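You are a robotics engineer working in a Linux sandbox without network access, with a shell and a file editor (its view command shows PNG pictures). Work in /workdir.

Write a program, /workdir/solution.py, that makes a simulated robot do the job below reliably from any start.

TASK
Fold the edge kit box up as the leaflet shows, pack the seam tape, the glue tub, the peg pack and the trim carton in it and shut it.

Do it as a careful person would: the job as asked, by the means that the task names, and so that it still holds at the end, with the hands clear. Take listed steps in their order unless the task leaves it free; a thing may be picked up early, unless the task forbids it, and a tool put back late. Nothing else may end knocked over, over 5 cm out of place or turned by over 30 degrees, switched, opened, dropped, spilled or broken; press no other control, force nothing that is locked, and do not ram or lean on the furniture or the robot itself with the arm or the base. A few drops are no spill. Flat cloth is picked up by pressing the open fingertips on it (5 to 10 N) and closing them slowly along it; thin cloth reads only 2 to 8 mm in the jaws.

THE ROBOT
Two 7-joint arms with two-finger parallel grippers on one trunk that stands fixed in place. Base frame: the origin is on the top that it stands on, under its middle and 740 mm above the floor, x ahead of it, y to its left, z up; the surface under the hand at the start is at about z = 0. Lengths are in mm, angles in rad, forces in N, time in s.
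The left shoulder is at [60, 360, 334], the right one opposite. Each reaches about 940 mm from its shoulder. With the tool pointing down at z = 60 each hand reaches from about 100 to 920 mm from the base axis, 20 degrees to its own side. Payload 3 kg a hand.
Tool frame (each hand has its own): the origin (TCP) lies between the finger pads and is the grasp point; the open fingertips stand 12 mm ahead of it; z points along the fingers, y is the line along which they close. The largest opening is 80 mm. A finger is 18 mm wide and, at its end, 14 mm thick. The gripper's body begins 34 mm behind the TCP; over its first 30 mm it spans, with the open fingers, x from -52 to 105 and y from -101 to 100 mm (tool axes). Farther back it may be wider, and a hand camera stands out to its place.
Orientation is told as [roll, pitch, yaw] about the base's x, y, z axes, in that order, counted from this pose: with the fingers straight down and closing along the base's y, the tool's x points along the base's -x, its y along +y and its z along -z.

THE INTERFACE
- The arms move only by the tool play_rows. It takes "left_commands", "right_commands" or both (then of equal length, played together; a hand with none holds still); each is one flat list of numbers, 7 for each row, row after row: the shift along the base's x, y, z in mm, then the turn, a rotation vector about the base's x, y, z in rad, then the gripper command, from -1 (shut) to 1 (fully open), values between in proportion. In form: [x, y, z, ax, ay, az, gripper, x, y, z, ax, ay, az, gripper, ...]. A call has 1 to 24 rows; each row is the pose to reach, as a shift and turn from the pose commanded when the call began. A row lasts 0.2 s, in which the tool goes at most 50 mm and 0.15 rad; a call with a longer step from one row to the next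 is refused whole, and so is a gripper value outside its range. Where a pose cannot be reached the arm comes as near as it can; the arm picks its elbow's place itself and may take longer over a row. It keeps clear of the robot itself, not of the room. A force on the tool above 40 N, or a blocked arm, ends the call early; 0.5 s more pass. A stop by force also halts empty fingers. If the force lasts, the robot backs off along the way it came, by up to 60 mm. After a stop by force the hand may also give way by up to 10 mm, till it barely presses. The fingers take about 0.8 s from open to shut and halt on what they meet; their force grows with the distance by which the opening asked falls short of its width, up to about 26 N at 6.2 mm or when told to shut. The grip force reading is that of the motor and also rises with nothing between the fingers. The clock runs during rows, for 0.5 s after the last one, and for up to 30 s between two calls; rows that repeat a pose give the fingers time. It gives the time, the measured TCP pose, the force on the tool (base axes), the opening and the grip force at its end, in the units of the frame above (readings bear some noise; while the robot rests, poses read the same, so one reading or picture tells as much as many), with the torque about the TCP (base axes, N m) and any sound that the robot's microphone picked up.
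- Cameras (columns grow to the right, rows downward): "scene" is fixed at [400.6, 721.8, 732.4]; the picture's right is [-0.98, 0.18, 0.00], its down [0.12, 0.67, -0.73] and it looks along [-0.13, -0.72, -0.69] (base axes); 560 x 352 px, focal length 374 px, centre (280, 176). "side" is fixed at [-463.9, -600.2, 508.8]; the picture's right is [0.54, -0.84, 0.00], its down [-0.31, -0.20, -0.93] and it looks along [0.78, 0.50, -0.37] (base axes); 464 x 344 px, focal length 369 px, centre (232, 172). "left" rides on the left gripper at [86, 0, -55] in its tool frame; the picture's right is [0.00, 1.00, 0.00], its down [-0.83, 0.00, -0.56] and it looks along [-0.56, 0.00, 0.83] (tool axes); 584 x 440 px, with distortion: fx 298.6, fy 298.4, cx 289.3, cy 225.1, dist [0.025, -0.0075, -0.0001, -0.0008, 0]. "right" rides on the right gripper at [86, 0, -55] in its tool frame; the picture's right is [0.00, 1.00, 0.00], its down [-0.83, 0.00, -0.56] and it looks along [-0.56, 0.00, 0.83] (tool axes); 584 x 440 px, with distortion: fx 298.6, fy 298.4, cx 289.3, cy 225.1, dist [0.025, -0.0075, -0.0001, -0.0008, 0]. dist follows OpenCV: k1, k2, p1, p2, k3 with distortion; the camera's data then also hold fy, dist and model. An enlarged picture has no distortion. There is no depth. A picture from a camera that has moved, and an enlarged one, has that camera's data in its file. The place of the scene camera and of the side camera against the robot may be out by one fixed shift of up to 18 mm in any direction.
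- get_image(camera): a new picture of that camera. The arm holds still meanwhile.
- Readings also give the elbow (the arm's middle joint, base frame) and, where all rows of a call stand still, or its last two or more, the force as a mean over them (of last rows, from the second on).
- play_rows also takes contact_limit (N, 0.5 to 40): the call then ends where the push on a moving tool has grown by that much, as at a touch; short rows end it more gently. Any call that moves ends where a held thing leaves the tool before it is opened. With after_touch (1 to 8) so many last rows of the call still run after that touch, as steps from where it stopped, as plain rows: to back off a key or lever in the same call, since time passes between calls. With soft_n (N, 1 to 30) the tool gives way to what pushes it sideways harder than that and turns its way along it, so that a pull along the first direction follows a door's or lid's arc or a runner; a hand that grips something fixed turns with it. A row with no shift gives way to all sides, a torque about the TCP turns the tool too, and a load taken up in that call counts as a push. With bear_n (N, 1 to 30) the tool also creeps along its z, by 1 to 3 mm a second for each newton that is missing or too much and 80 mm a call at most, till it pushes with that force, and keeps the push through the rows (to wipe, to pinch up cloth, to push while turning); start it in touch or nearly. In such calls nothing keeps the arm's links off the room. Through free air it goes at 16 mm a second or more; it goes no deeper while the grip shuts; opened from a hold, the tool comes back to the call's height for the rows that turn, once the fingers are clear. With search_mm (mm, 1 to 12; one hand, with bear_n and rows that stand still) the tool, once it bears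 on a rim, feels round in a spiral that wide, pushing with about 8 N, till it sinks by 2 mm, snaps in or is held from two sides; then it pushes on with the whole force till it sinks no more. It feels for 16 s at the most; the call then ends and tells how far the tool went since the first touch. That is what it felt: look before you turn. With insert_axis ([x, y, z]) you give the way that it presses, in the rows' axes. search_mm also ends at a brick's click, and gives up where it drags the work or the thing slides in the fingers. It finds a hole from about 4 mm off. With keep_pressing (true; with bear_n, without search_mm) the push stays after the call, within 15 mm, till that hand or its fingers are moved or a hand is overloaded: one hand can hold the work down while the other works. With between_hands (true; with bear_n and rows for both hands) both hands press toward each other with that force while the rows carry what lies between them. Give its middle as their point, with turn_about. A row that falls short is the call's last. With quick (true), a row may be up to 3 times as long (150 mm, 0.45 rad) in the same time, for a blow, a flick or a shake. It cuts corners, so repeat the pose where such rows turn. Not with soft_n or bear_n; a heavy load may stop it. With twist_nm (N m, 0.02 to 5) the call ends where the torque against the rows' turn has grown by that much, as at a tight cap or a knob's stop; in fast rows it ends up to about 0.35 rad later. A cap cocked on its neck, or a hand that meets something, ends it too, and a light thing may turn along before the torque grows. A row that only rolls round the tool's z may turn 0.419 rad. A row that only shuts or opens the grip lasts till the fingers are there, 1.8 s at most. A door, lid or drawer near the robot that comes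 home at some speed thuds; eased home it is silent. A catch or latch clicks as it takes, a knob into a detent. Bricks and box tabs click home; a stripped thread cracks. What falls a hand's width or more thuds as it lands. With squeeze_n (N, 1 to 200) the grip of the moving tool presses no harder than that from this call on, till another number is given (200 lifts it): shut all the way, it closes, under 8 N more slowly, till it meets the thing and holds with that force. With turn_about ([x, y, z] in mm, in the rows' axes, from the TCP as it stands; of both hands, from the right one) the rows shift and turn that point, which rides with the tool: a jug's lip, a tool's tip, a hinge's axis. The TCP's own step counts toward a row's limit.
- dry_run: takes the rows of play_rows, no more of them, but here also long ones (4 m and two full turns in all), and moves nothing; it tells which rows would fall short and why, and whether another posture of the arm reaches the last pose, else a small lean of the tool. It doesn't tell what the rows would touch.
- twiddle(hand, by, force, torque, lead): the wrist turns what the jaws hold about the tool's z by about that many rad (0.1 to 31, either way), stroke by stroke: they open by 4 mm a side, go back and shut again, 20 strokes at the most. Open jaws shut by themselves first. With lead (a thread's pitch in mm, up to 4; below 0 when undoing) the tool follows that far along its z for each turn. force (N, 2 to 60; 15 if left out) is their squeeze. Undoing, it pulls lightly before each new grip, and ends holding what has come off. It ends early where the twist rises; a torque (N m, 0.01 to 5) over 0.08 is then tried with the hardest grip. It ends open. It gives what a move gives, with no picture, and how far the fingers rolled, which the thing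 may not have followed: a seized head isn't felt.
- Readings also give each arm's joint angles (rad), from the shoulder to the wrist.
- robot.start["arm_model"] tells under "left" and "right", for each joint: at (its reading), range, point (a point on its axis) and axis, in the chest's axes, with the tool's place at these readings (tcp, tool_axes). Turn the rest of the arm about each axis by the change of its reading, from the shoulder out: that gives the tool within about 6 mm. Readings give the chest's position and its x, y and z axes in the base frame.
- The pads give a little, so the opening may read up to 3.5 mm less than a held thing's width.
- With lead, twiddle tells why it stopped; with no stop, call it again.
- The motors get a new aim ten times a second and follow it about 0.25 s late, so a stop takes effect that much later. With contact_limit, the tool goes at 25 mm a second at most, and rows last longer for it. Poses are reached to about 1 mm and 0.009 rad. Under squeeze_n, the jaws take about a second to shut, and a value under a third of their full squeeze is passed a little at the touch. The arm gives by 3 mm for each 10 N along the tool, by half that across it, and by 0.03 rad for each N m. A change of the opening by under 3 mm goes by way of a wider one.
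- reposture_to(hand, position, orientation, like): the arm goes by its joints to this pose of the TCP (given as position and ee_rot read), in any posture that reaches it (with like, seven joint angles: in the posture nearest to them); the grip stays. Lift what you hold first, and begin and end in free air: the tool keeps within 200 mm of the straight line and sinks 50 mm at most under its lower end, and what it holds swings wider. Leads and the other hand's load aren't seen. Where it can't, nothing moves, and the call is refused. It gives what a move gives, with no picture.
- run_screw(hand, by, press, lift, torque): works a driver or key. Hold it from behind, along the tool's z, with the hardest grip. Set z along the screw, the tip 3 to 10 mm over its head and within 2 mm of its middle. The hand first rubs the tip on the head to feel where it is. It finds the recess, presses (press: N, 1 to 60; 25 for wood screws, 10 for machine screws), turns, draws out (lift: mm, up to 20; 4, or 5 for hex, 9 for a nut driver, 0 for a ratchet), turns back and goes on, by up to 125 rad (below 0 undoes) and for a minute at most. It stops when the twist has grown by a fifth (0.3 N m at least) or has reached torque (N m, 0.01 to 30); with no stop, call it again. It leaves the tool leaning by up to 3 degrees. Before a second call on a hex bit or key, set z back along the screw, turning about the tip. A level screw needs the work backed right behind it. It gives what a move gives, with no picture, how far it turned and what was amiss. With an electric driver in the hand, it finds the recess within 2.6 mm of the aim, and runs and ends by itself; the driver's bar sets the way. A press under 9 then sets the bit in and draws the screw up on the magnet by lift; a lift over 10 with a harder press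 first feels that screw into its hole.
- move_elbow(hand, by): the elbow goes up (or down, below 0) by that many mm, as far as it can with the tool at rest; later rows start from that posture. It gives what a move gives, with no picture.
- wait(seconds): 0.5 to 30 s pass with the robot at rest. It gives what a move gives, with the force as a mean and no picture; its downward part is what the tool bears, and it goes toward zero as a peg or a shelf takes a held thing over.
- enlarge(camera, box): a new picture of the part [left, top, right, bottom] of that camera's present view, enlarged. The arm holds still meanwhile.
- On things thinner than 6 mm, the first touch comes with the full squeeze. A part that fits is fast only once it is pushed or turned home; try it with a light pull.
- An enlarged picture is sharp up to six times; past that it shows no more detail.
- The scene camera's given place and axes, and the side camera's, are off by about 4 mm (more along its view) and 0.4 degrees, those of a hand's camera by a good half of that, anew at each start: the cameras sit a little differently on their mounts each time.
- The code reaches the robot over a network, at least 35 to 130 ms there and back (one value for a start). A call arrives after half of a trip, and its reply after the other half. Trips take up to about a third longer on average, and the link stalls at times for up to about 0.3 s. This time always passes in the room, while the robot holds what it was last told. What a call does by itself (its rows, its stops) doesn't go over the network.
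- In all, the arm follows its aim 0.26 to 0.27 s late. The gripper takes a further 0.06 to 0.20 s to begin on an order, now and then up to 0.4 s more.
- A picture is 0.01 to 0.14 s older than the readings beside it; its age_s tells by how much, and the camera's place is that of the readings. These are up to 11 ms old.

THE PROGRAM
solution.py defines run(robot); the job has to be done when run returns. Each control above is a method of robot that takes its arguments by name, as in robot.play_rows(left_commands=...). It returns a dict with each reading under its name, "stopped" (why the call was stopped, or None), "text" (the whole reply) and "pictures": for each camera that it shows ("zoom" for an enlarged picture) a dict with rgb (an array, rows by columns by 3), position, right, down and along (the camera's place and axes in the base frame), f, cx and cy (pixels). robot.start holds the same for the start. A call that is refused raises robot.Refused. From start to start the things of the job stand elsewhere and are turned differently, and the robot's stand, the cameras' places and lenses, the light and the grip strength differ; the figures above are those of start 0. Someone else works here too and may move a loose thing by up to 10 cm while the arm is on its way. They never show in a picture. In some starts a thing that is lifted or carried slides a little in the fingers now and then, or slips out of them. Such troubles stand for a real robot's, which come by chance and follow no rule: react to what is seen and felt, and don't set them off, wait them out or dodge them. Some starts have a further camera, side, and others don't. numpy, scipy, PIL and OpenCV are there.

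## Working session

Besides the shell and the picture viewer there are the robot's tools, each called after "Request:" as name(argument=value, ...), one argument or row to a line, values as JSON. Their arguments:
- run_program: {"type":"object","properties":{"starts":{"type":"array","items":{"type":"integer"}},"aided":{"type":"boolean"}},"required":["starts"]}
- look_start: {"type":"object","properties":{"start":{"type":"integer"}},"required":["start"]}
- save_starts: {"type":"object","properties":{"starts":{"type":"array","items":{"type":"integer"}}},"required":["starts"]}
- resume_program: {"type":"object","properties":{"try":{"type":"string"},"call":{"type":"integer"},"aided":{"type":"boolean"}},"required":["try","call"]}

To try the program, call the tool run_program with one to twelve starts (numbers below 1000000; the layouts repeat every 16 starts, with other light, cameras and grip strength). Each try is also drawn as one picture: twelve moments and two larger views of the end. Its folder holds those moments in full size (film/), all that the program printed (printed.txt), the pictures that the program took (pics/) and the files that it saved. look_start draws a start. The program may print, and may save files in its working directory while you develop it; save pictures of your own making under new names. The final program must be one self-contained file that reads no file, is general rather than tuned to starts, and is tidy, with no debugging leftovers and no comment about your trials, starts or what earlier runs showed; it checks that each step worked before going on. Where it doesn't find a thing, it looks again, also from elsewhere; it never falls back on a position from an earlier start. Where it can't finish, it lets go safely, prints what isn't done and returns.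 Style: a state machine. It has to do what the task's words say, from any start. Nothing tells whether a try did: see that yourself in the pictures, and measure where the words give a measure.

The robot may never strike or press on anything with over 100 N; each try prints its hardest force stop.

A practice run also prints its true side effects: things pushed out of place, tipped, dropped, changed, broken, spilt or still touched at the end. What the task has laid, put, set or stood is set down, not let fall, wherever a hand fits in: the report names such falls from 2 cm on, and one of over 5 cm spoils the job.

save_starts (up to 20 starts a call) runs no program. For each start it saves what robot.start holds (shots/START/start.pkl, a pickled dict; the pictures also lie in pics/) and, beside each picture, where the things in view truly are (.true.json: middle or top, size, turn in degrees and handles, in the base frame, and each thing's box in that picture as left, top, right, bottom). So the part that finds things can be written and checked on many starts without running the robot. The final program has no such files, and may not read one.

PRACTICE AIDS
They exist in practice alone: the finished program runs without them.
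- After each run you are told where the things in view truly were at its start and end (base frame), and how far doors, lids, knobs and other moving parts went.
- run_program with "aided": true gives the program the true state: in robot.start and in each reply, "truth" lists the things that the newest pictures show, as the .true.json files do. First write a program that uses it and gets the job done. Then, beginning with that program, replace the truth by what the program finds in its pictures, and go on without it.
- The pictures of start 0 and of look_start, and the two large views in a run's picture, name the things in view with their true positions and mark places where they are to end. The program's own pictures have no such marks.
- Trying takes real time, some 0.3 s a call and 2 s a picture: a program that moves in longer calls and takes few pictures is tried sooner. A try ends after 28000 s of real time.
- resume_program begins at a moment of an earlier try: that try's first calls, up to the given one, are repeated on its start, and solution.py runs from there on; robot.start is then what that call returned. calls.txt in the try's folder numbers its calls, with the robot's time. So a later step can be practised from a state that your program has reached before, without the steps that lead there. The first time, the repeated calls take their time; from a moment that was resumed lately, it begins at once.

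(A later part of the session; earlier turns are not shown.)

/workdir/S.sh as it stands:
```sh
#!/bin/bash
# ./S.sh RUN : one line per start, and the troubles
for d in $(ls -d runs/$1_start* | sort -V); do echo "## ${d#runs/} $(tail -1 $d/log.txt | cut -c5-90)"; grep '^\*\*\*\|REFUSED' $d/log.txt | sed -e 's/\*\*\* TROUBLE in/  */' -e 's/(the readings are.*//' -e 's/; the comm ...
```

```bash
cd /workdir; cat dev.py; ./S.sh 068
```

```text
# ================================================================ development logging (not part of the final program)
import pickle, time, sys, base64, zlib, traceback
np.set_printoptions(precision=1, suppress=True, linewidth=220)
D_ = dict(n=0, t=0.0, known={}, things={}, t0=time.time(), box=None, job=None, pics=[], cpu=0.0, tilt=0, notes=[])
LOG_ = open('log.txt', 'w')
QLOG_ = open('joints.txt', 'w')
RENAME_ = {'lid flap': 'flap', 'left lid wing': 'left wing', 'right lid wing': 'right wing'}
RESUME_ = None
STOP_AT_ = None
PATCH_ = lambda job: None


def log(*a):
    print(*a, file=LOG_, flush=True)


def ab_(n):
    return 'LID' if n == 'lid' else 'FL' if n == 'flap' else ''.join(w[0] for w in n.split()).upper()


def v_(v, d=1):
    return '(' + ','.join(f'{x:.{d}f}' for x in v) + ')'


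def fr_(f):
    return f'({f.o[0]:.1f},{f.o[1]:.1f},{f.yaw:.1f})'


def remember_(reply):
    truth = reply.get('truth') or []
    changed = {}
    for x in truth:
        if 'now' in x:
            n = RENAME_.get(x['name'][13:], x['name'][13:])
            if abs(D_['known'].get(n, 0) - x['now']) >= 1:
                changed[n] = x['now']
            D_['known'][n] = x['now']
        elif 'centre' in x:
            D_['things'][x['name']] = x
    b = [x for x in truth if x['name'] == 'edge kit box']
    if b:
        box = Frame(*b[0]['centre'][:2], b[0]['yaw'])
        D_['tilt'] = b[0]['tilt']
        C = {'right side': (111, 0), 'left side': (-111, 0), 'front wall': (0, -106), 'back wall': (0, 106), 'lid': (0, 207),
             'wall top': (0, -134), 'flap': (0, 303.4)}
        T = panel_frames(D_['known'])
        a, w = [(0, 0)], [b[0]['centre'][:2]]
        for x in truth:
            n = RENAME_.get(x['name'][13:], x['name'][13:])
            if n in C and (n not in ('lid', 'flap') or any(y['name'].endswith('back wall') for y in truth)):
                a.append((T[n][0] @ [*C[n], 1.5] + T[n][1])[:2]); w.append(x['centre'][:2])
        if len(a) > 3:
            a, w = np.array(a, float), np.array(w, float)
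            a0, w0 = a - a.mean(0), w - w.mean(0)
            yaw = math.degrees(math.atan2((a0[:, 0] * w0[:, 1] - a0[:, 1] * w0[:, 0]).sum(), (a0 * w0).sum()))
            box = Frame(*(w.mean(0) - turn_z(yaw)[:2, :2] @ a.mean(0)), yaw)
        D_['box'] = box
    return changed


HB_ = {'body': ((0, 0, -67), (20, 102, 33)), 'mid': ((0, 0, -72), (31, 55, 28)), 'small': ((-40, 0, -61), (12, 18, 19)),
       'cam': ((90, 0, -62), (15, 18, 18)), 'brk': ((50, 0, -76), (30, 8, 12))}


def hand_sdf_(P, pose):
    L = (P - pose.p) @ pose.R
    o = {}
    for n, (c, h) in HB_.items():
        q = np.abs(L - c) - h
        o[n] = (np.linalg.norm(np.maximum(q, 0), axis=1) + np.minimum(q.max(1), 0)).min()
    o['wrist'] = (np.linalg.norm(L - np.c_[np.zeros((len(L), 2)), np.clip(L[:, 2], -225, -135)], axis=1) - 46).min()
    n = min(o, key=o.get)
    return o[n], n


def hp_():
    o = []
    for c, h in HB_.values():
        G = np.array(np.meshgrid(*[np.linspace(-v, v, max(2, int(v / 6) + 1)) for v in h])).reshape(3, -1).T
        o.append(G[(np.abs(np.abs(G) - h) < 1e-6).sum(1) >= 2] + c)
    o.append([(46 * math.cos(a), 46 * math.sin(a), z) for a in np.arange(0, 6.28, 0.4) for z in range(-260, -100, 25)])
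    return np.vstack(o)


HP_ = hp_()


def where_():
    f, names = sys._getframe(2), []
    while f:
        c = f.f_code
        s = f.f_locals.get('self')
        if isinstance(s, (Folder, Packer, Bench, Job)) and c.co_name not in ('run',) and not c.co_name.endswith('_'):
            names.append(f'{c.co_name}:{f.f_lineno - c.co_firstlineno}')
        f = f.f_back
    return '<'.join(names[:2])


plain_call_ = Arms.call


def call_(self, control, **arguments):
    at = where_()
    try:
        reply = plain_call_(self, control, **arguments)
    except Trouble as e:
        log(D_['n'], at, 'REFUSED', str(e)[:300])
        raise
    D_['n'] += 1
    D_['t'] = reply.get('clock', D_['t'])
    changed = remember_(reply)
    angles = ' '.join(f'{ab_(k)}={v:.0f}' for k, v in changed.items())
    if control == 'dry_run':
        log(D_['n'], at, 'dry', [(k, str(v)[:160]) for k, v in reply.items() if 'short' in k])
    elif control == 'get_image':
        D_['pics'].append((D_['n'], arguments['camera']))
        if angles:
            log(D_['n'], at, 'img |', angles)
    else:
        X = D_['box'] or (D_['job'].bench.box if D_['job'] else None) or BASE
        in_base = 'lower' in at and 'pack' not in at or any(w in at for w in ('take', 'park', 'fetch', 'tour', 'set_down', 'withdraw'))
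        F = BASE if in_base else X
        s, poses = '', {}
        for h in HANDS:
            R = Rotation.from_euler('xyz', reply[h + '_ee_rot']).as_matrix() @ TOOL_DOWN
            poses[h] = Pose(np.array(reply[h + '_position'], float), R)
            force = np.array(reply.get(h + '_mean force', reply[h + '_force']), float)
            if h + '_commands' in arguments or arguments.get('hand') == h or np.linalg.norm(force) > 1.8:
                s += f' {h[0].upper()}{v_(F.local(poses[h].p + 12 * R[:, 2]))}'
                s += f' F{v_(force @ F.Q)}' if np.linalg.norm(force) > 1.0 else ''
                s += f' w{reply[h + "_grip_width"]:.1f}'
        for h, o in (HANDS, HANDS[::-1]):
            d, n = hand_sdf_(HP_ @ poses[o].R.T + poses[o].p, poses[h])
            if d < 10:
                s += f' !{h}.{n}-hand {d:.0f}'
        text, stop = reply['text'], reply['stopped']
        print(D_['n'], at or '-', *reply['left_joint angles'], *reply['right_joint angles'], file=QLOG_, flush=True)
        for h in HANDS:
            q = np.array(reply[h + '_joint angles'])
            lo, hi = np.array(self.robot.start['arm_model'][h]['range']).T if 'arm_model' in self.robot.start else (-9, 9)
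            if (np.minimum(q - lo, hi - q) < 0.03).any() or 'out of reach' in text:
                s += f' q{h[0]}' + v_(q, 2)
        notes = [m for m in re.findall(r'heard: [^\n]*|row \d+: the [^\n]{0,80}|leant on[^\n]{0,60}', text)]
        if stop:
            notes.append('touch' if 'as much as was asked' in stop else 'STOP ' + stop[:150])
        b = D_['box']
        log(D_['n'], f't{D_["t"]:.0f}', at, control if control != 'play_rows' else '', s, '|', angles,
            (fr_(b) + (f' tilt{D_["tilt"]}' if D_['tilt'] else '')) if b and not in_base else '', *notes)
    return reply


Arms.call = call_
plain_find_ = Bench.find_box
plain_fit_ = fit_box


def fit_box(*a, **k):
    D_['fit'] = plain_fit_(*a, **k)
    return D_['fit']


def compare_(bench, tag):
    T, f = D_['box'], D_['fit']
    s = f'  FIT {tag} {fr_(f.box)} n{f.matched} {f.share:.2f}'
    if T:
        s += f' err{v_([*T.local(f.box.o)[:2], f.box.yaw - T.yaw])}'
    s += ' ' + ' '.join(f'{ab_(k)}={v:.0f}/{D_["known"].get(k, 0):.0f}' for k, v in f.folds.items() if k not in bench.settled)
    log(s)


def find_box_(self, views):
    before = dict(box=(*self.box.o[:2], self.box.yaw), folds=dict(self.folds), hoped=dict(self.hoped), locked=set(self.settled),
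                  seats={h: s.copy() for h, s in self.seats.items()}, pics=D_['pics'][-len(views):], known=dict(D_['known']),
                  true=D_['box'] and (*D_['box'].o[:2], D_['box'].yaw), at=where_())
    t = time.process_time()
    ok = plain_find_(self, views)
    compare_(self, f'{"ok" if ok else "FAILED"} {time.process_time() - t:.1f}s')
    D_.setdefault('looks', []).append(before)
    pickle.dump(D_['looks'], open('looks.pkl', 'wb'))
    return ok


Bench.find_box = find_box_
plain_fit_item_ = fit_item


def fit_item(view, item, near, foot=0.0, **k):
    score, place = plain_fit_item_(view, item, near, foot, **k)
    x = D_['things'].get(item.name)
    s = f'  SPOT {item.name} {score:.2f} {fr_(place)} moved{v_((place.o - near.o)[:2])}'
    if x:
        s += f' err{v_(place.o[:2] - x["centre"][:2])} {0 if item.round else wrap(place.yaw - x["yaw"], 0, 180):.0f} z{x["foot_top_z"]} tilt{x["tilt"]}'
    if foot:
        s += f' inbox{v_(D_["job"].bench.box.local(place.o)[:2])}'
    log(s, 'pic', D_['pics'][-1:])
    return score, place


def snapshot_(job):
    b, p = job.bench, job.packer
    fr = lambda f: f and (*map(float, f.o[:2]), float(f.yaw))
    return dict(n=D_['n'], t=D_['t'], state=job.state, box=fr(b.box), folds={k: float(v) for k, v in b.folds.items()},
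                hoped={k: float(v) for k, v in b.hoped.items()},
                locked=sorted(b.settled), places={i.name: fr(f) for i, f in b.places.items()},
                bare=None if b.bare is None else np.packbits(b.bare).tobytes(), leaflet=fr(b.leaflet),
                wall=b.wall and float(b.wall), seats={h: s.tolist() for h, s in b.seats.items()},
                packed=[i.name for i in p.packed], known=dict(D_['known']), tours=b.tours)


def restore_(job, s):
    b, p, I = job.bench, job.packer, {i.name: i for i in ITEMS}
    job.state, b.box, b.folds, b.hoped, b.settled = s['state'], Frame(*s['box']), s['folds'], s['hoped'], set(s['locked'])
    b.places = {I[n]: Frame(*f) for n, f in s['places'].items()}
    b.bare = np.unpackbits(np.frombuffer(s['bare'], np.uint8))[:TABLE.shape[0] * TABLE.shape[1]].reshape(TABLE.shape).copy()
    b.leaflet, b.wall, b.tours = Frame(*s['leaflet']), s['wall'], s['tours']
    b.seats = {h: np.array(v) for h, v in s['seats'].items()}
    p.packed = [I[n] for n in s['packed']]
    D_['known'].update(s['known'])
    D_['n'] += s['n']
    PATCH_(job)


class Quit_(Exception):
    pass


def run(robot):
    if RESUME_:
        robot.start = {**robot.start, **robot.wait(seconds=0.5)}
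        D_['n'] += 1
    job = D_['job'] = Job(robot)
    remember_(robot.start)
    if RESUME_:
        restore_(job, pickle.loads(zlib.decompress(base64.b64decode(RESUME_))))
    snaps = []

    def wrapped(name, state):
        def step_():
            if name == STOP_AT_:
                raise Quit_
            snaps.append(snapshot_(job))
            pickle.dump(snaps, open('snaps.pkl', 'wb'))
            log(f'=== {name} | call {D_["n"]} t{D_["t"]:.0f} real {time.time() - D_["t0"]:.0f}')
            try:
                state()
            except Trouble as e:
                log(f'*** TROUBLE in {name}: {e}')
                raise
            if name == 'find everything':
                compare_(job.bench, 'survey')
                log('  leaflet', fr_(job.bench.leaflet), 'wall', job.bench.wall, *[f'{i.name}{fr_(f)}' for i, f in job.bench.places.items()])
        return step_

    job.states = {name: wrapped(name, state) for name, state in job.states.items()}
    plain_recover = job.recover

    def recover_():
        try:
            plain_recover()
        except Trouble as e:
            log(f'*** TROUBLE in recovery: {e}')
            raise

    job.recover = recover_
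    try:
        job.run()
    except Quit_:
        pass
    except Exception:
        log('*** CRASH', traceback.format_exc())
        print(traceback.format_exc()[-600:])
    log(f'=== END state={job.state} call {D_["n"]} t{D_["t"]:.0f} real {time.time() - D_["t0"]:.0f}')
## 068_start0 END state=clear the table call 143 t235 real 267
  * clear the table: stopped in row 9 (right hand): the held thing left the tool
  * clear the table: a pose is out of reach
  * recovery: a pose is out of reach
  * recovery: a pose is out of reach
## 068_start1 END state=clear the table call 100 t163 real 189
  * clear the table: the hand does not get at the peg pack
  * clear the table: the hand does not get at the peg pack
  * recovery: the trim carton is not found
  * clear the table: the hand does not get at the peg pack
## 068_start2 END state=pack the seam tape call 574 t1095 real 1293
  * clear the table: the trim carton is not between the fingers
  * pack the seam tape: a finger came down on the seam tape
  * pack the seam tape: a finger came down on the seam tape
  * recovery: the box is not found
  * recovery: the box is not found
## 068_start4 END state=pack the seam tape call 581 t1099 real 1345
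  * crease the flap: the flap does not give way
  * crease the flap: the flap does not give way
  * pack the seam tape: a finger came down on the seam tape
  * pack the seam tape: a finger came down on the seam tape
  * recovery: the box is not found
  * recovery: the box is not found
## 068_start5 END state=shut the lid call 617 t1242 real 1508
  * crease the flap: the flap does not give way
  * shut the lid: the box is not where it was
  * shut the lid: the box is not where it was
  * shut the lid: the box is not where it was
  * shut the lid: the box is not where it was
## 068_start6 END state=roll and lock the front wall call 241 t469 real 603
  * roll and lock the front wall: the inner wall does not close up to the front wall
  * recovery: a pose is out of reach
  * recovery: a pose is out of reach
  * recovery: a pose is out of reach
## 068_start8 END state=pack the seam tape call 616 t1181 real 1419
  * clear the table: a pose is out of reach
  * clear the table: the seam tape is not between the fingers
  * pack the seam tape: a finger came down on the seam tape
  * pack the seam tape: a finger came down on the seam tape
  * recovery: the box is not found
  * recovery: the box is not found
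## 068_start10 END state=roll and lock the front wall call 273 t526 real 666
  * roll and lock the front wall: the tabs are not in their slots
  * recovery: a pose is out of reach
  * recovery: a pose is out of reach
  * recovery: a pose is out of reach
```

```bash
cd /workdir; for s in 0 2 4 5 6 8 10; do echo "#### $s"; sed -n '/=== .*roll and lock/,/=== .*back ears/p' runs/068_start$s/log.txt | grep -A16 'roll_front:2[0-9]' | head -22 | sed -e 's/ F([-0-1]\{1,2\}\.[0-9],[-0-1]\{1,2\}\.[0-9],[-0-1]\{1,2\}\.[0-9])//g' | cut -c1-230; done | head -150
```

```text
#### 0
#### 2
285 t545 roll_front:21<fold_front:4   L(-36.2,51.6,4.0) F(-0.4,1.4,23.2) w0.1 R(45.7,-72.9,39.1) F(0.1,-0.0,5.3) w46.2 | RFE=94 WT=76 IW=40 FW=91 LS=88 RS=88 LFE=94 (272.8,-16.2,27.2)
286 t547 roll_front:22<fold_front:4   L(-36.2,51.8,4.0) F(0.2,3.3,23.9) w0.1 R(45.2,-71.9,25.1) F(-1.2,4.2,2.2) w36.3 | RFE=90 IW=45 FW=88 WT=96 LS=90 RS=90 LFE=90 (272.9,-16.4,27.2)
287 t549 roll_front:24<fold_front:4   L(-51.2,92.9,40.7) w0.1 | IW=40 WT=95 (275.8,-22.3,26.9)
288 t551 roll_front:25<fold_front:4   R(46.8,-65.1,11.8) w36.3 | IW=49 WT=97 (274.1,-20.8,26.8) STOP stopped in row 7 (right hand): the held thing left the tool; the commanded pose is now the measured one
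289 t552 roll_front:25<fold_front:4   R(46.6,-65.5,10.8) w36.3 |  (273.0,-19.4,27.0) STOP stopped in row 2 (right hand): the held thing left the tool; the commanded pose is now the measured one
290 t553 roll_front:25<fold_front:4   R(46.8,-65.6,9.8) F(0.9,1.2,3.6) w35.9 |  (273.2,-19.8,27.0)
291 t554 lock_front:3<fold_front:9   R(46.5,-70.2,9.3) w26.3 | IW=61 (271.8,-18.8,26.9)
292 t556 lock_front:4<fold_front:9   R(46.2,-78.5,10.3) F(-0.1,-0.7,3.3) w9.0 | IW=107 WT=73 RS=88 LS=88 (268.4,-11.3,27.1)
293 t559 lock_front:10<fold_front:9   R(47.1,-78.5,6.1) F(-5.5,-2.1,24.9) w9.3 | IW=94 WT=86 (268.6,-11.0,27.1) heard: click, click
294 t562 lock_front:12<fold_front:9   R(47.0,-78.5,6.3) w28.6 | IW=92 (268.6,-10.8,27.0)
295 t564 lock_front:13<fold_front:9   R(46.7,-78.8,57.3) w28.6 |  (268.2,-10.8,26.9)
296 t566 lock_front:14<fold_front:9   R(30.9,-77.1,59.1) w0.0 |  (268.2,-10.8,26.9)
297 t568 lock_front:15<fold_front:9   R(30.1,-77.2,52.4) w0.0 |  (268.4,-10.8,27.0) touch
298 t570 lock_front:17<fold_front:9   R(29.9,-77.2,52.1) F(-2.9,-1.2,10.0) w0.0 |  (268.6,-10.5,27.1)
299 t571 lock_front:17<fold_front:9   R(29.9,-76.3,52.4) F(-5.0,-0.6,18.5) w0.0 |  (268.6,-10.6,27.1)
300 t573 lock_front:17<fold_front:9   R(30.0,-76.0,52.2) F(-7.6,-1.5,27.4) w0.0 | WT=89 IW=90 (268.7,-10.7,27.1)
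301 t575 lock_front:20<fold_front:9   R(30.9,-134.6,75.0) w0.0 | FW=89 RFE=90 LFE=90 (269.1,-12.8,27.0)
302 t577 lock_front:21<fold_front:9   R(29.4,-135.8,107.5) w0.0 |  (269.1,-12.8,27.0)
303 t582 lock_front:21<fold_front:9   R(-35.1,-160.0,247.6) w79.9 |  (269.3,-12.6,27.0)
304 t583 lock_front:21<fold_front:9 reposture_to  R(-35.1,-158.7,247.8) w79.9 |  (269.3,-12.6,27.0)
305 t585 look:2<fold_front:12   L(-50.9,80.7,108.6) w0.1 |  (269.3,-12.6,27.0)
306 t588 look:2<fold_front:12   L(119.2,143.8,248.1) w79.9 |  (269.2,-12.8,26.9)
#### 4
257 t491 roll_front:21<fold_front:4   L(-35.6,52.0,3.8) F(0.7,1.9,23.6) w0.0 R(47.0,-74.2,39.3) F(-0.2,-0.8,8.4) w45.9 | WT=78 IW=43 FW=82 (272.9,-17.1,27.4)
258 t493 roll_front:22<fold_front:4   L(-35.6,52.0,3.8) F(-0.6,2.2,23.5) w0.0 R(46.1,-72.1,24.2) F(0.4,2.4,2.2) w36.6 | IW=60 FW=87 WT=85 (273.0,-17.1,27.4)
259 t495 roll_front:24<fold_front:4   L(-50.9,91.9,40.0) w0.0 | IW=54 (275.5,-22.0,26.8)
260 t497 roll_front:25<fold_front:4   R(47.1,-65.5,10.4) F(-0.3,-0.3,2.0) w36.5 | FW=88 WT=94 (273.7,-20.4,27.2)
261 t498 lock_front:3<fold_front:9   R(47.2,-70.4,9.9) w26.4 | IW=62 WT=95 (272.4,-18.6,27.3)
262 t500 lock_front:4<fold_front:9   R(47.3,-78.7,11.1) F(-0.0,-0.1,3.0) w8.7 | FW=90 IW=109 WT=72 RS=88 LS=88 (269.2,-11.6,27.7)
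263 t504 lock_front:10<fold_front:9   R(47.7,-78.3,6.8) F(-7.0,-2.7,24.8) w9.3 | IW=98 WT=83 (269.0,-11.2,27.5) heard: click, click
264 t506 lock_front:12<fold_front:9   R(47.4,-78.5,6.9) w28.3 | IW=96 (268.8,-11.2,27.6)
265 t508 lock_front:13<fold_front:9   R(46.3,-78.5,57.4) w28.3 |  (268.8,-11.3,27.7)
266 t510 lock_front:14<fold_front:9   R(30.4,-76.8,60.3) w0.0 |  (268.8,-11.3,27.7)
267 t512 lock_front:15<fold_front:9   R(30.5,-76.2,53.4) w0.0 |  (268.8,-11.3,27.7) touch
268 t513 lock_front:17<fold_front:9   R(30.7,-75.9,52.9) F(-2.9,-0.9,9.4) w0.0 |  (269.0,-11.3,27.6)
269 t515 lock_front:17<fold_front:9   R(31.0,-76.4,52.4) F(-6.2,-0.2,19.4) w0.0 | WT=88 IW=91 (269.0,-11.2,27.5)
270 t517 lock_front:17<fold_front:9   R(30.7,-76.6,52.1) F(-8.6,-0.1,26.8) w0.0 | WT=90 IW=89 (269.2,-10.9,27.6)
271 t519 lock_front:20<fold_front:9   R(29.2,-135.9,74.3) w0.0 |  (269.1,-11.7,27.7)
272 t521 lock_front:21<fold_front:9   R(28.4,-136.5,108.6) w0.0 |  (269.1,-11.7,27.7)
273 t525 lock_front:21<fold_front:9   R(-37.8,-159.3,248.0) w80.3 |  (269.1,-11.8,27.6)
274 t526 lock_front:21<fold_front:9 reposture_to  R(-37.2,-159.5,247.7) w80.3 |  (269.1,-11.8,27.6)
275 t529 look:2<fold_front:12   L(-48.0,80.8,107.7) w0.0 |  (269.1,-11.8,27.6)
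276 t532 look:2<fold_front:12   L(120.7,142.4,248.1) w80.1 |  (269.1,-11.8,27.6)
#### 5
252 t481 roll_front:21<fold_front:4   L(-34.6,52.2,4.1) F(0.3,2.0,24.2) w0.0 R(45.2,-72.8,38.7) F(1.1,-1.0,3.9) w46.2 | RFE=92 WT=86 IW=29 LS=89 LFE=92 (272.9,-17.0,27.5)
253 t483 roll_front:22<fold_front:4   L(-34.6,52.3,4.0) F(-0.1,2.1,24.4) w0.0 R(45.4,-71.0,26.8) F(-0.4,2.6,3.6) w36.2 | RFE=90 IW=41 WT=97 FW=88 LS=90 RS=90 LFE=90 (273.0,-17.1,27.5)
254 t485 roll_front:24<fold_front:4   L(-49.4,90.1,40.8) w0.0 R(45.9,-67.3,26.3) F(0.0,2.2,2.9) w36.3 | IW=38 (274.7,-20.6,27.1)
255 t487 roll_front:25<fold_front:4   R(46.4,-65.2,10.2) F(0.0,-0.1,3.9) w36.6 | IW=50 (273.3,-20.8,27.5)
256 t489 lock_front:3<fold_front:9   R(45.9,-70.7,9.4) w25.9 | IW=62 (272.1,-18.1,27.6) STOP stopped in row 2 (right hand): the held thing left the tool; the commanded pose is now the measured one
257 t490 lock_front:3<fold_front:9   R(46.3,-70.9,9.9) w25.2 | IW=63 (272.8,-17.3,27.2)
258 t492 lock_front:4<fold_front:9   R(46.7,-73.1,11.0) F(0.4,-0.5,2.4) w19.8 | IW=84 WT=82 RS=89 LS=89 (271.7,-15.4,27.2)
259 t494 lock_front:7<fold_front:9 wait  R(46.7,-74.1,10.3) F(0.1,-0.9,3.1) w17.6 | IW=93 WT=75 (271.6,-14.8,27.2)
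260 t496 lock_front:7<fold_front:9 wait  R(46.4,-75.2,10.3) F(-0.3,-1.6,3.6) w14.8 | IW=100 WT=71 (271.4,-13.7,27.2)
261 t498 lock_front:7<fold_front:9 wait  R(46.6,-78.7,9.9) F(-0.4,0.1,3.2) w9.0 | IW=108 WT=73 (269.7,-10.5,27.2)
262 t501 lock_front:10<fold_front:9   R(46.7,-78.5,6.1) F(-4.5,-3.0,24.4) w9.3 | IW=94 WT=86 (269.9,-10.2,27.4) heard: click, click
263 t504 lock_front:12<fold_front:9   R(46.7,-78.4,6.3) w28.4 | IW=93 (269.8,-10.1,27.4)
264 t506 lock_front:13<fold_front:9   R(46.2,-79.2,57.6) w28.4 |  (269.7,-10.1,27.3)
265 t508 lock_front:14<fold_front:9   R(28.9,-75.8,60.6) w0.0 |  (269.7,-10.1,27.3)
266 t510 lock_front:15<fold_front:9   R(28.6,-77.1,52.8) w0.0 |  (269.7,-10.0,27.2) touch
267 t512 lock_front:17<fold_front:9   R(28.3,-76.7,52.4) F(-3.3,-0.6,10.1) w0.0 |  (269.9,-9.9,27.3)
268 t514 lock_front:17<fold_front:9   R(28.7,-76.2,52.2) F(-6.1,-0.7,19.1) w0.0 |  (269.8,-9.8,27.3)
269 t516 lock_front:17<fold_front:9   R(28.5,-76.2,52.0) F(-7.4,-1.0,27.1) w0.0 | WT=89 IW=90 (269.9,-9.8,27.4)
270 t518 lock_front:20<fold_front:9   R(28.6,-137.3,75.2) w0.0 | FW=89 RFE=90 LFE=90 (270.2,-10.2,27.3)
271 t520 lock_front:21<fold_front:9   R(28.1,-137.4,107.0) w0.0 |  (270.2,-10.2,27.3)
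#### 6
222 t436 roll_front:21<fold_front:4   L(-36.0,52.0,4.1) F(0.7,2.4,23.9) w0.0 R(46.4,-71.9,38.3) F(1.2,-0.1,5.4) w46.2 | RFE=94 WT=52 IW=68 LFE=94 (271.9,-18.3,27.3)
223 t438 roll_front:22<fold_front:4   L(-36.0,52.2,4.1) F(0.6,1.2,24.0) w0.0 R(45.1,-70.4,25.2) F(1.7,2.6,3.1) w36.5 | RFE=89 IW=88 FW=88 WT=55 LFE=89 (272.1,-18.4,27.3)
224 t440 roll_front:24<fold_front:4   L(-52.4,90.8,40.3) w0.0 R(45.8,-66.4,24.7) w36.5 | IW=87 WT=52 (274.2,-22.5,26.8)
225 t442 roll_front:25<fold_front:4   R(46.7,-73.7,9.7) F(-0.5,-0.5,3.1) w36.0 | RFE=86 FW=72 IW=70 WT=38 RS=83 LS=83 LFE=86 (267.5,-13.8,27.7)
226 t443 lock_front:3<fold_front:9   R(46.5,-74.7,9.6) w30.5 | FW=76 IW=101 WT=10 BW=-3 LID=-2 (268.9,-15.7,27.7) tilt7
227 t445 lock_front:4<fold_front:9   R(46.9,-74.4,9.1) w28.9 | IW=106 WT=8 RS=85 LS=85 (269.0,-15.8,27.5) tilt11
228 t447 lock_front:7<fold_front:9 wait  |  (269.0,-15.5,27.5) tilt11
229 t449 lock_front:7<fold_front:9 wait  |  (268.8,-14.8,27.5) tilt11
230 t451 lock_front:7<fold_front:9 wait  |  (268.8,-14.8,27.5) tilt11
231 t453 lock_front:7<fold_front:9 wait  |  (268.7,-14.6,27.4) tilt11
232 t455 lock_front:7<fold_front:9 wait  |  (268.7,-14.2,27.4) tilt11
233 t457 lock_front:7<fold_front:9 wait  |  (268.5,-13.9,27.4) tilt10
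234 t460 lock_front:7<fold_front:9 wait  | WT=11 (268.4,-13.8,27.5) tilt10
235 t462 lock_front:7<fold_front:9 wait  |  (268.3,-13.6,27.5) tilt10
236 t464 lock_front:7<fold_front:9 wait  |  (268.3,-13.5,27.5) tilt10
237 t466 lock_front:7<fold_front:9 wait  |  (268.1,-13.5,27.4) tilt10
*** TROUBLE in roll and lock the front wall: the inner wall does not close up to the front wall
238 t467 let_go:10<recover:1   L(-49.5,80.9,49.7) w0.0 ql(0.75,0.24,0.21,2.65,-2.18,0.01,0.46) qr(0.89,0.38,-0.05,2.63,0.11,0.13,-2.88) |  (268.1,-13.3,27.4) tilt10 row 2: the arm would meet the other arm; short by 4.0 mm and 0.0 
*** TROUBLE in recovery: a pose is out of reach
239 t468 let_go:10<recover:1   L(-49.7,80.9,49.6) w0.0 ql(0.75,0.24,0.21,2.65,-2.18,0.01,0.46) qr(0.89,0.38,-0.05,2.63,0.11,0.13,-2.88) |  (268.2,-13.1,27.5) tilt10 row 1: the arm would meet the other arm; short by 5.0 mm and 0.0 
#### 8
330 t620 roll_front:21<fold_front:4   L(-35.5,51.2,4.0) F(-0.6,1.9,24.3) w0.3 R(45.9,-73.7,38.5) F(-0.5,1.6,3.8) w50.5 | RFE=91 WT=91 IW=24 FW=86 LFE=91 (271.7,-16.9,27.1)
331 t621 roll_front:22<fold_front:4   L(-35.9,51.1,4.0) F(-0.4,1.3,24.0) w0.3 R(45.9,-71.4,25.3) F(0.5,2.2,3.6) w36.8 | RFE=90 IW=43 WT=98 FW=88 LFE=90 (272.0,-16.9,26.8)
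332 t624 roll_front:24<fold_front:4   L(-51.0,92.4,41.2) w0.3 R(46.1,-66.2,25.1) F(0.2,1.9,3.1) w36.4 | IW=38 (274.5,-22.2,26.5)
333 t626 roll_front:25<fold_front:4   R(47.4,-65.6,10.4) F(0.0,-1.3,4.0) w36.3 | IW=50 (272.2,-19.9,26.8)
334 t627 lock_front:3<fold_front:9   R(47.1,-70.8,9.4) w25.8 | IW=62 (270.4,-17.9,26.8)
335 t628 lock_front:4<fold_front:9   R(47.0,-78.3,10.5) F(-0.7,-0.2,3.4) w9.0 | FW=90 IW=107 WT=74 RS=88 LS=88 (267.8,-10.8,26.9)
336 t632 lock_front:10<fold_front:9   R(47.4,-78.7,6.2) F(-4.8,-1.1,24.5) w9.3 | IW=94 WT=86 (267.4,-10.3,27.1) heard: click, click
337 t634 lock_front:12<fold_front:9   R(47.3,-78.8,6.4) w28.3 | IW=92 (267.4,-10.3,27.1)
338 t636 lock_front:13<fold_front:9   R(46.2,-79.3,57.6) w28.3 |  (267.2,-11.3,27.0)
339 t638 lock_front:14<fold_front:9   R(32.0,-74.6,59.9) w0.0 |  (267.2,-11.3,27.0)
340 t640 lock_front:15<fold_front:9   R(32.0,-75.2,52.9) w0.0 |  (267.4,-11.3,27.1) touch
341 t642 lock_front:17<fold_front:9   R(32.0,-75.1,52.6) F(-3.2,-1.1,9.2) w0.0 |  (267.4,-11.1,27.0)
342 t643 lock_front:17<fold_front:9   R(32.0,-74.4,52.2) F(-6.4,-0.3,18.9) w0.0 | WT=89 IW=90 (267.6,-11.2,27.0)
343 t645 lock_front:17<fold_front:9   R(32.0,-74.3,51.9) F(-9.1,-0.3,27.0) w0.0 | WT=90 IW=89 (267.7,-10.8,27.0)
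344 t647 lock_front:20<fold_front:9   R(32.0,-132.9,74.8) w0.0 | RFE=90 FW=89 LFE=90 (268.2,-13.9,26.8)
345 t649 lock_front:21<fold_front:9   R(32.4,-133.3,108.7) w0.0 |  (268.2,-13.9,26.8)
346 t654 lock_front:21<fold_front:9   R(-33.3,-159.7,247.6) w80.1 |  (268.3,-13.9,26.8)
347 t655 lock_front:21<fold_front:9 reposture_to  R(-33.0,-158.3,247.9) w80.1 |  (268.3,-13.9,26.8)
348 t657 look:2<fold_front:12   L(-48.8,82.3,108.1) w0.3 |  (268.3,-13.9,26.8)
349 t661 look:2<fold_front:12   L(120.6,145.1,248.2) w80.0 |  (268.3,-13.9,26.8)
#### 10
256 t496 roll_front:21<fold_front:4   L(-36.7,50.7,4.0) F(-0.4,0.5,22.9) w0.1 R(46.3,-72.2,39.1) F(-0.7,0.2,5.8) w46.3 | WT=53 IW=66 FW=91 LS=85 RS=85 (272.5,-17.6,27.0)
257 t498 roll_front:22<fold_front:4   L(-36.6,50.9,4.0) F(-0.3,1.6,23.6) w0.1 R(46.9,-71.1,25.2) F(0.3,2.2,1.1) w39.1 | RFE=89 IW=91 FW=88 WT=51 LFE=89 (272.5,-17.9,27.0)
258 t501 roll_front:24<fold_front:4   L(-51.9,89.8,40.9) w0.1 | IW=89 WT=50 (274.8,-21.8,26.5)
259 t503 roll_front:25<fold_front:4   R(45.4,-65.6,9.8) F(-2.3,-1.0,6.8) w36.8 | IW=96 WT=49 (273.9,-23.2,26.6)
260 t504 lock_front:3<fold_front:9   R(45.4,-68.9,9.4) F(0.8,-1.8,3.6) w30.4 | IW=106 BW=-3 LID=-1 (272.6,-22.7,27.3) tilt7
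261 t505 lock_front:4<fold_front:9   R(45.5,-78.1,9.1) F(0.0,-1.3,4.1) w8.9 | FW=91 IW=122 WT=57 BW=-0 RS=88 LS=88 (269.0,-14.8,27.0)
262 t508 lock_front:10<fold_front:9   R(45.7,-78.3,8.6) F(-6.1,-4.0,26.1) w9.0 | IW=118 WT=61 (269.1,-14.3,27.1)
263 t510 lock_front:12<fold_front:9   R(45.8,-76.0,9.3) F(-0.2,0.5,3.0) w28.3 | FW=89 IW=109 WT=55 LID=0 (270.0,-15.9,27.0)
264 t512 lock_front:13<fold_front:9   R(46.1,-69.2,58.1) w28.6 | IW=106 WT=49 LID=1 (272.2,-22.0,26.7) tilt8
265 t514 lock_front:14<fold_front:9   R(47.8,-77.2,59.8) w10.7 | BW=-2 FW=90 IW=121 WT=56 (255.1,-20.2,25.9) tilt7
266 t517 lock_front:15<fold_front:9   R(47.8,-77.8,45.3) w9.1 | IW=120 WT=60 (254.7,-19.4,26.1) tilt6
267 t519 lock_front:17<fold_front:9   R(47.8,-77.7,24.1) w9.1 | BW=1 (254.6,-19.7,26.1) tilt6
268 t520 lock_front:17<fold_front:9   R(47.3,-78.3,8.8) F(-1.2,-0.3,7.4) w9.1 | BW=-0 (255.0,-18.6,26.9)
269 t522 lock_front:17<fold_front:9   R(47.1,-78.6,8.4) F(-6.4,-1.5,26.7) w9.2 | IW=116 WT=64 (255.1,-18.4,27.0)
*** TROUBLE in roll and lock the front wall: the tabs are not in their slots
270 t524 let_go:10<recover:1   L(-35.8,77.5,51.8) w0.1 R(47.2,-78.5,8.3) F(-5.6,-1.8,27.3) w9.3 ql(0.80,0.23,0.15,2.65,-2.15,-0.00,0.43) qr(0.85,0.36,-0.02,2.67,0.08,0.10,-2.85) | IW=115 WT=65 (255.1,-18.4,27.0) row 3: the arm wou
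*** TROUBLE in recovery: a pose is out of reach
271 t524 let_go:10<recover:1   L(-35.7,77.6,51.7) w0.1 R(47.0,-78.6,8.2) F(-5.5,-2.7,26.3) w9.3 ql(0.80,0.23,0.15,2.65,-2.15,-0.00,0.43) qr(0.85,0.36,-0.02,2.67,0.08,0.10,-2.85) |  (255.3,-18.4,27.0) row 1: the arm would meet the 
*** TROUBLE in recovery: a pose is out of reach
272 t525 let_go:10<recover:1   L(-35.7,77.6,51.7) w0.1 R(47.1,-78.7,8.2) F(-5.6,-1.7,26.9) w9.3 ql(0.80,0.23,0.15,2.65,-2.15,-0.00,0.43) qr(0.85,0.36,-0.02,2.67,0.08,0.10,-2.85) |  (255.3,-18.4,27.0) row 1: the arm would meet the 
```

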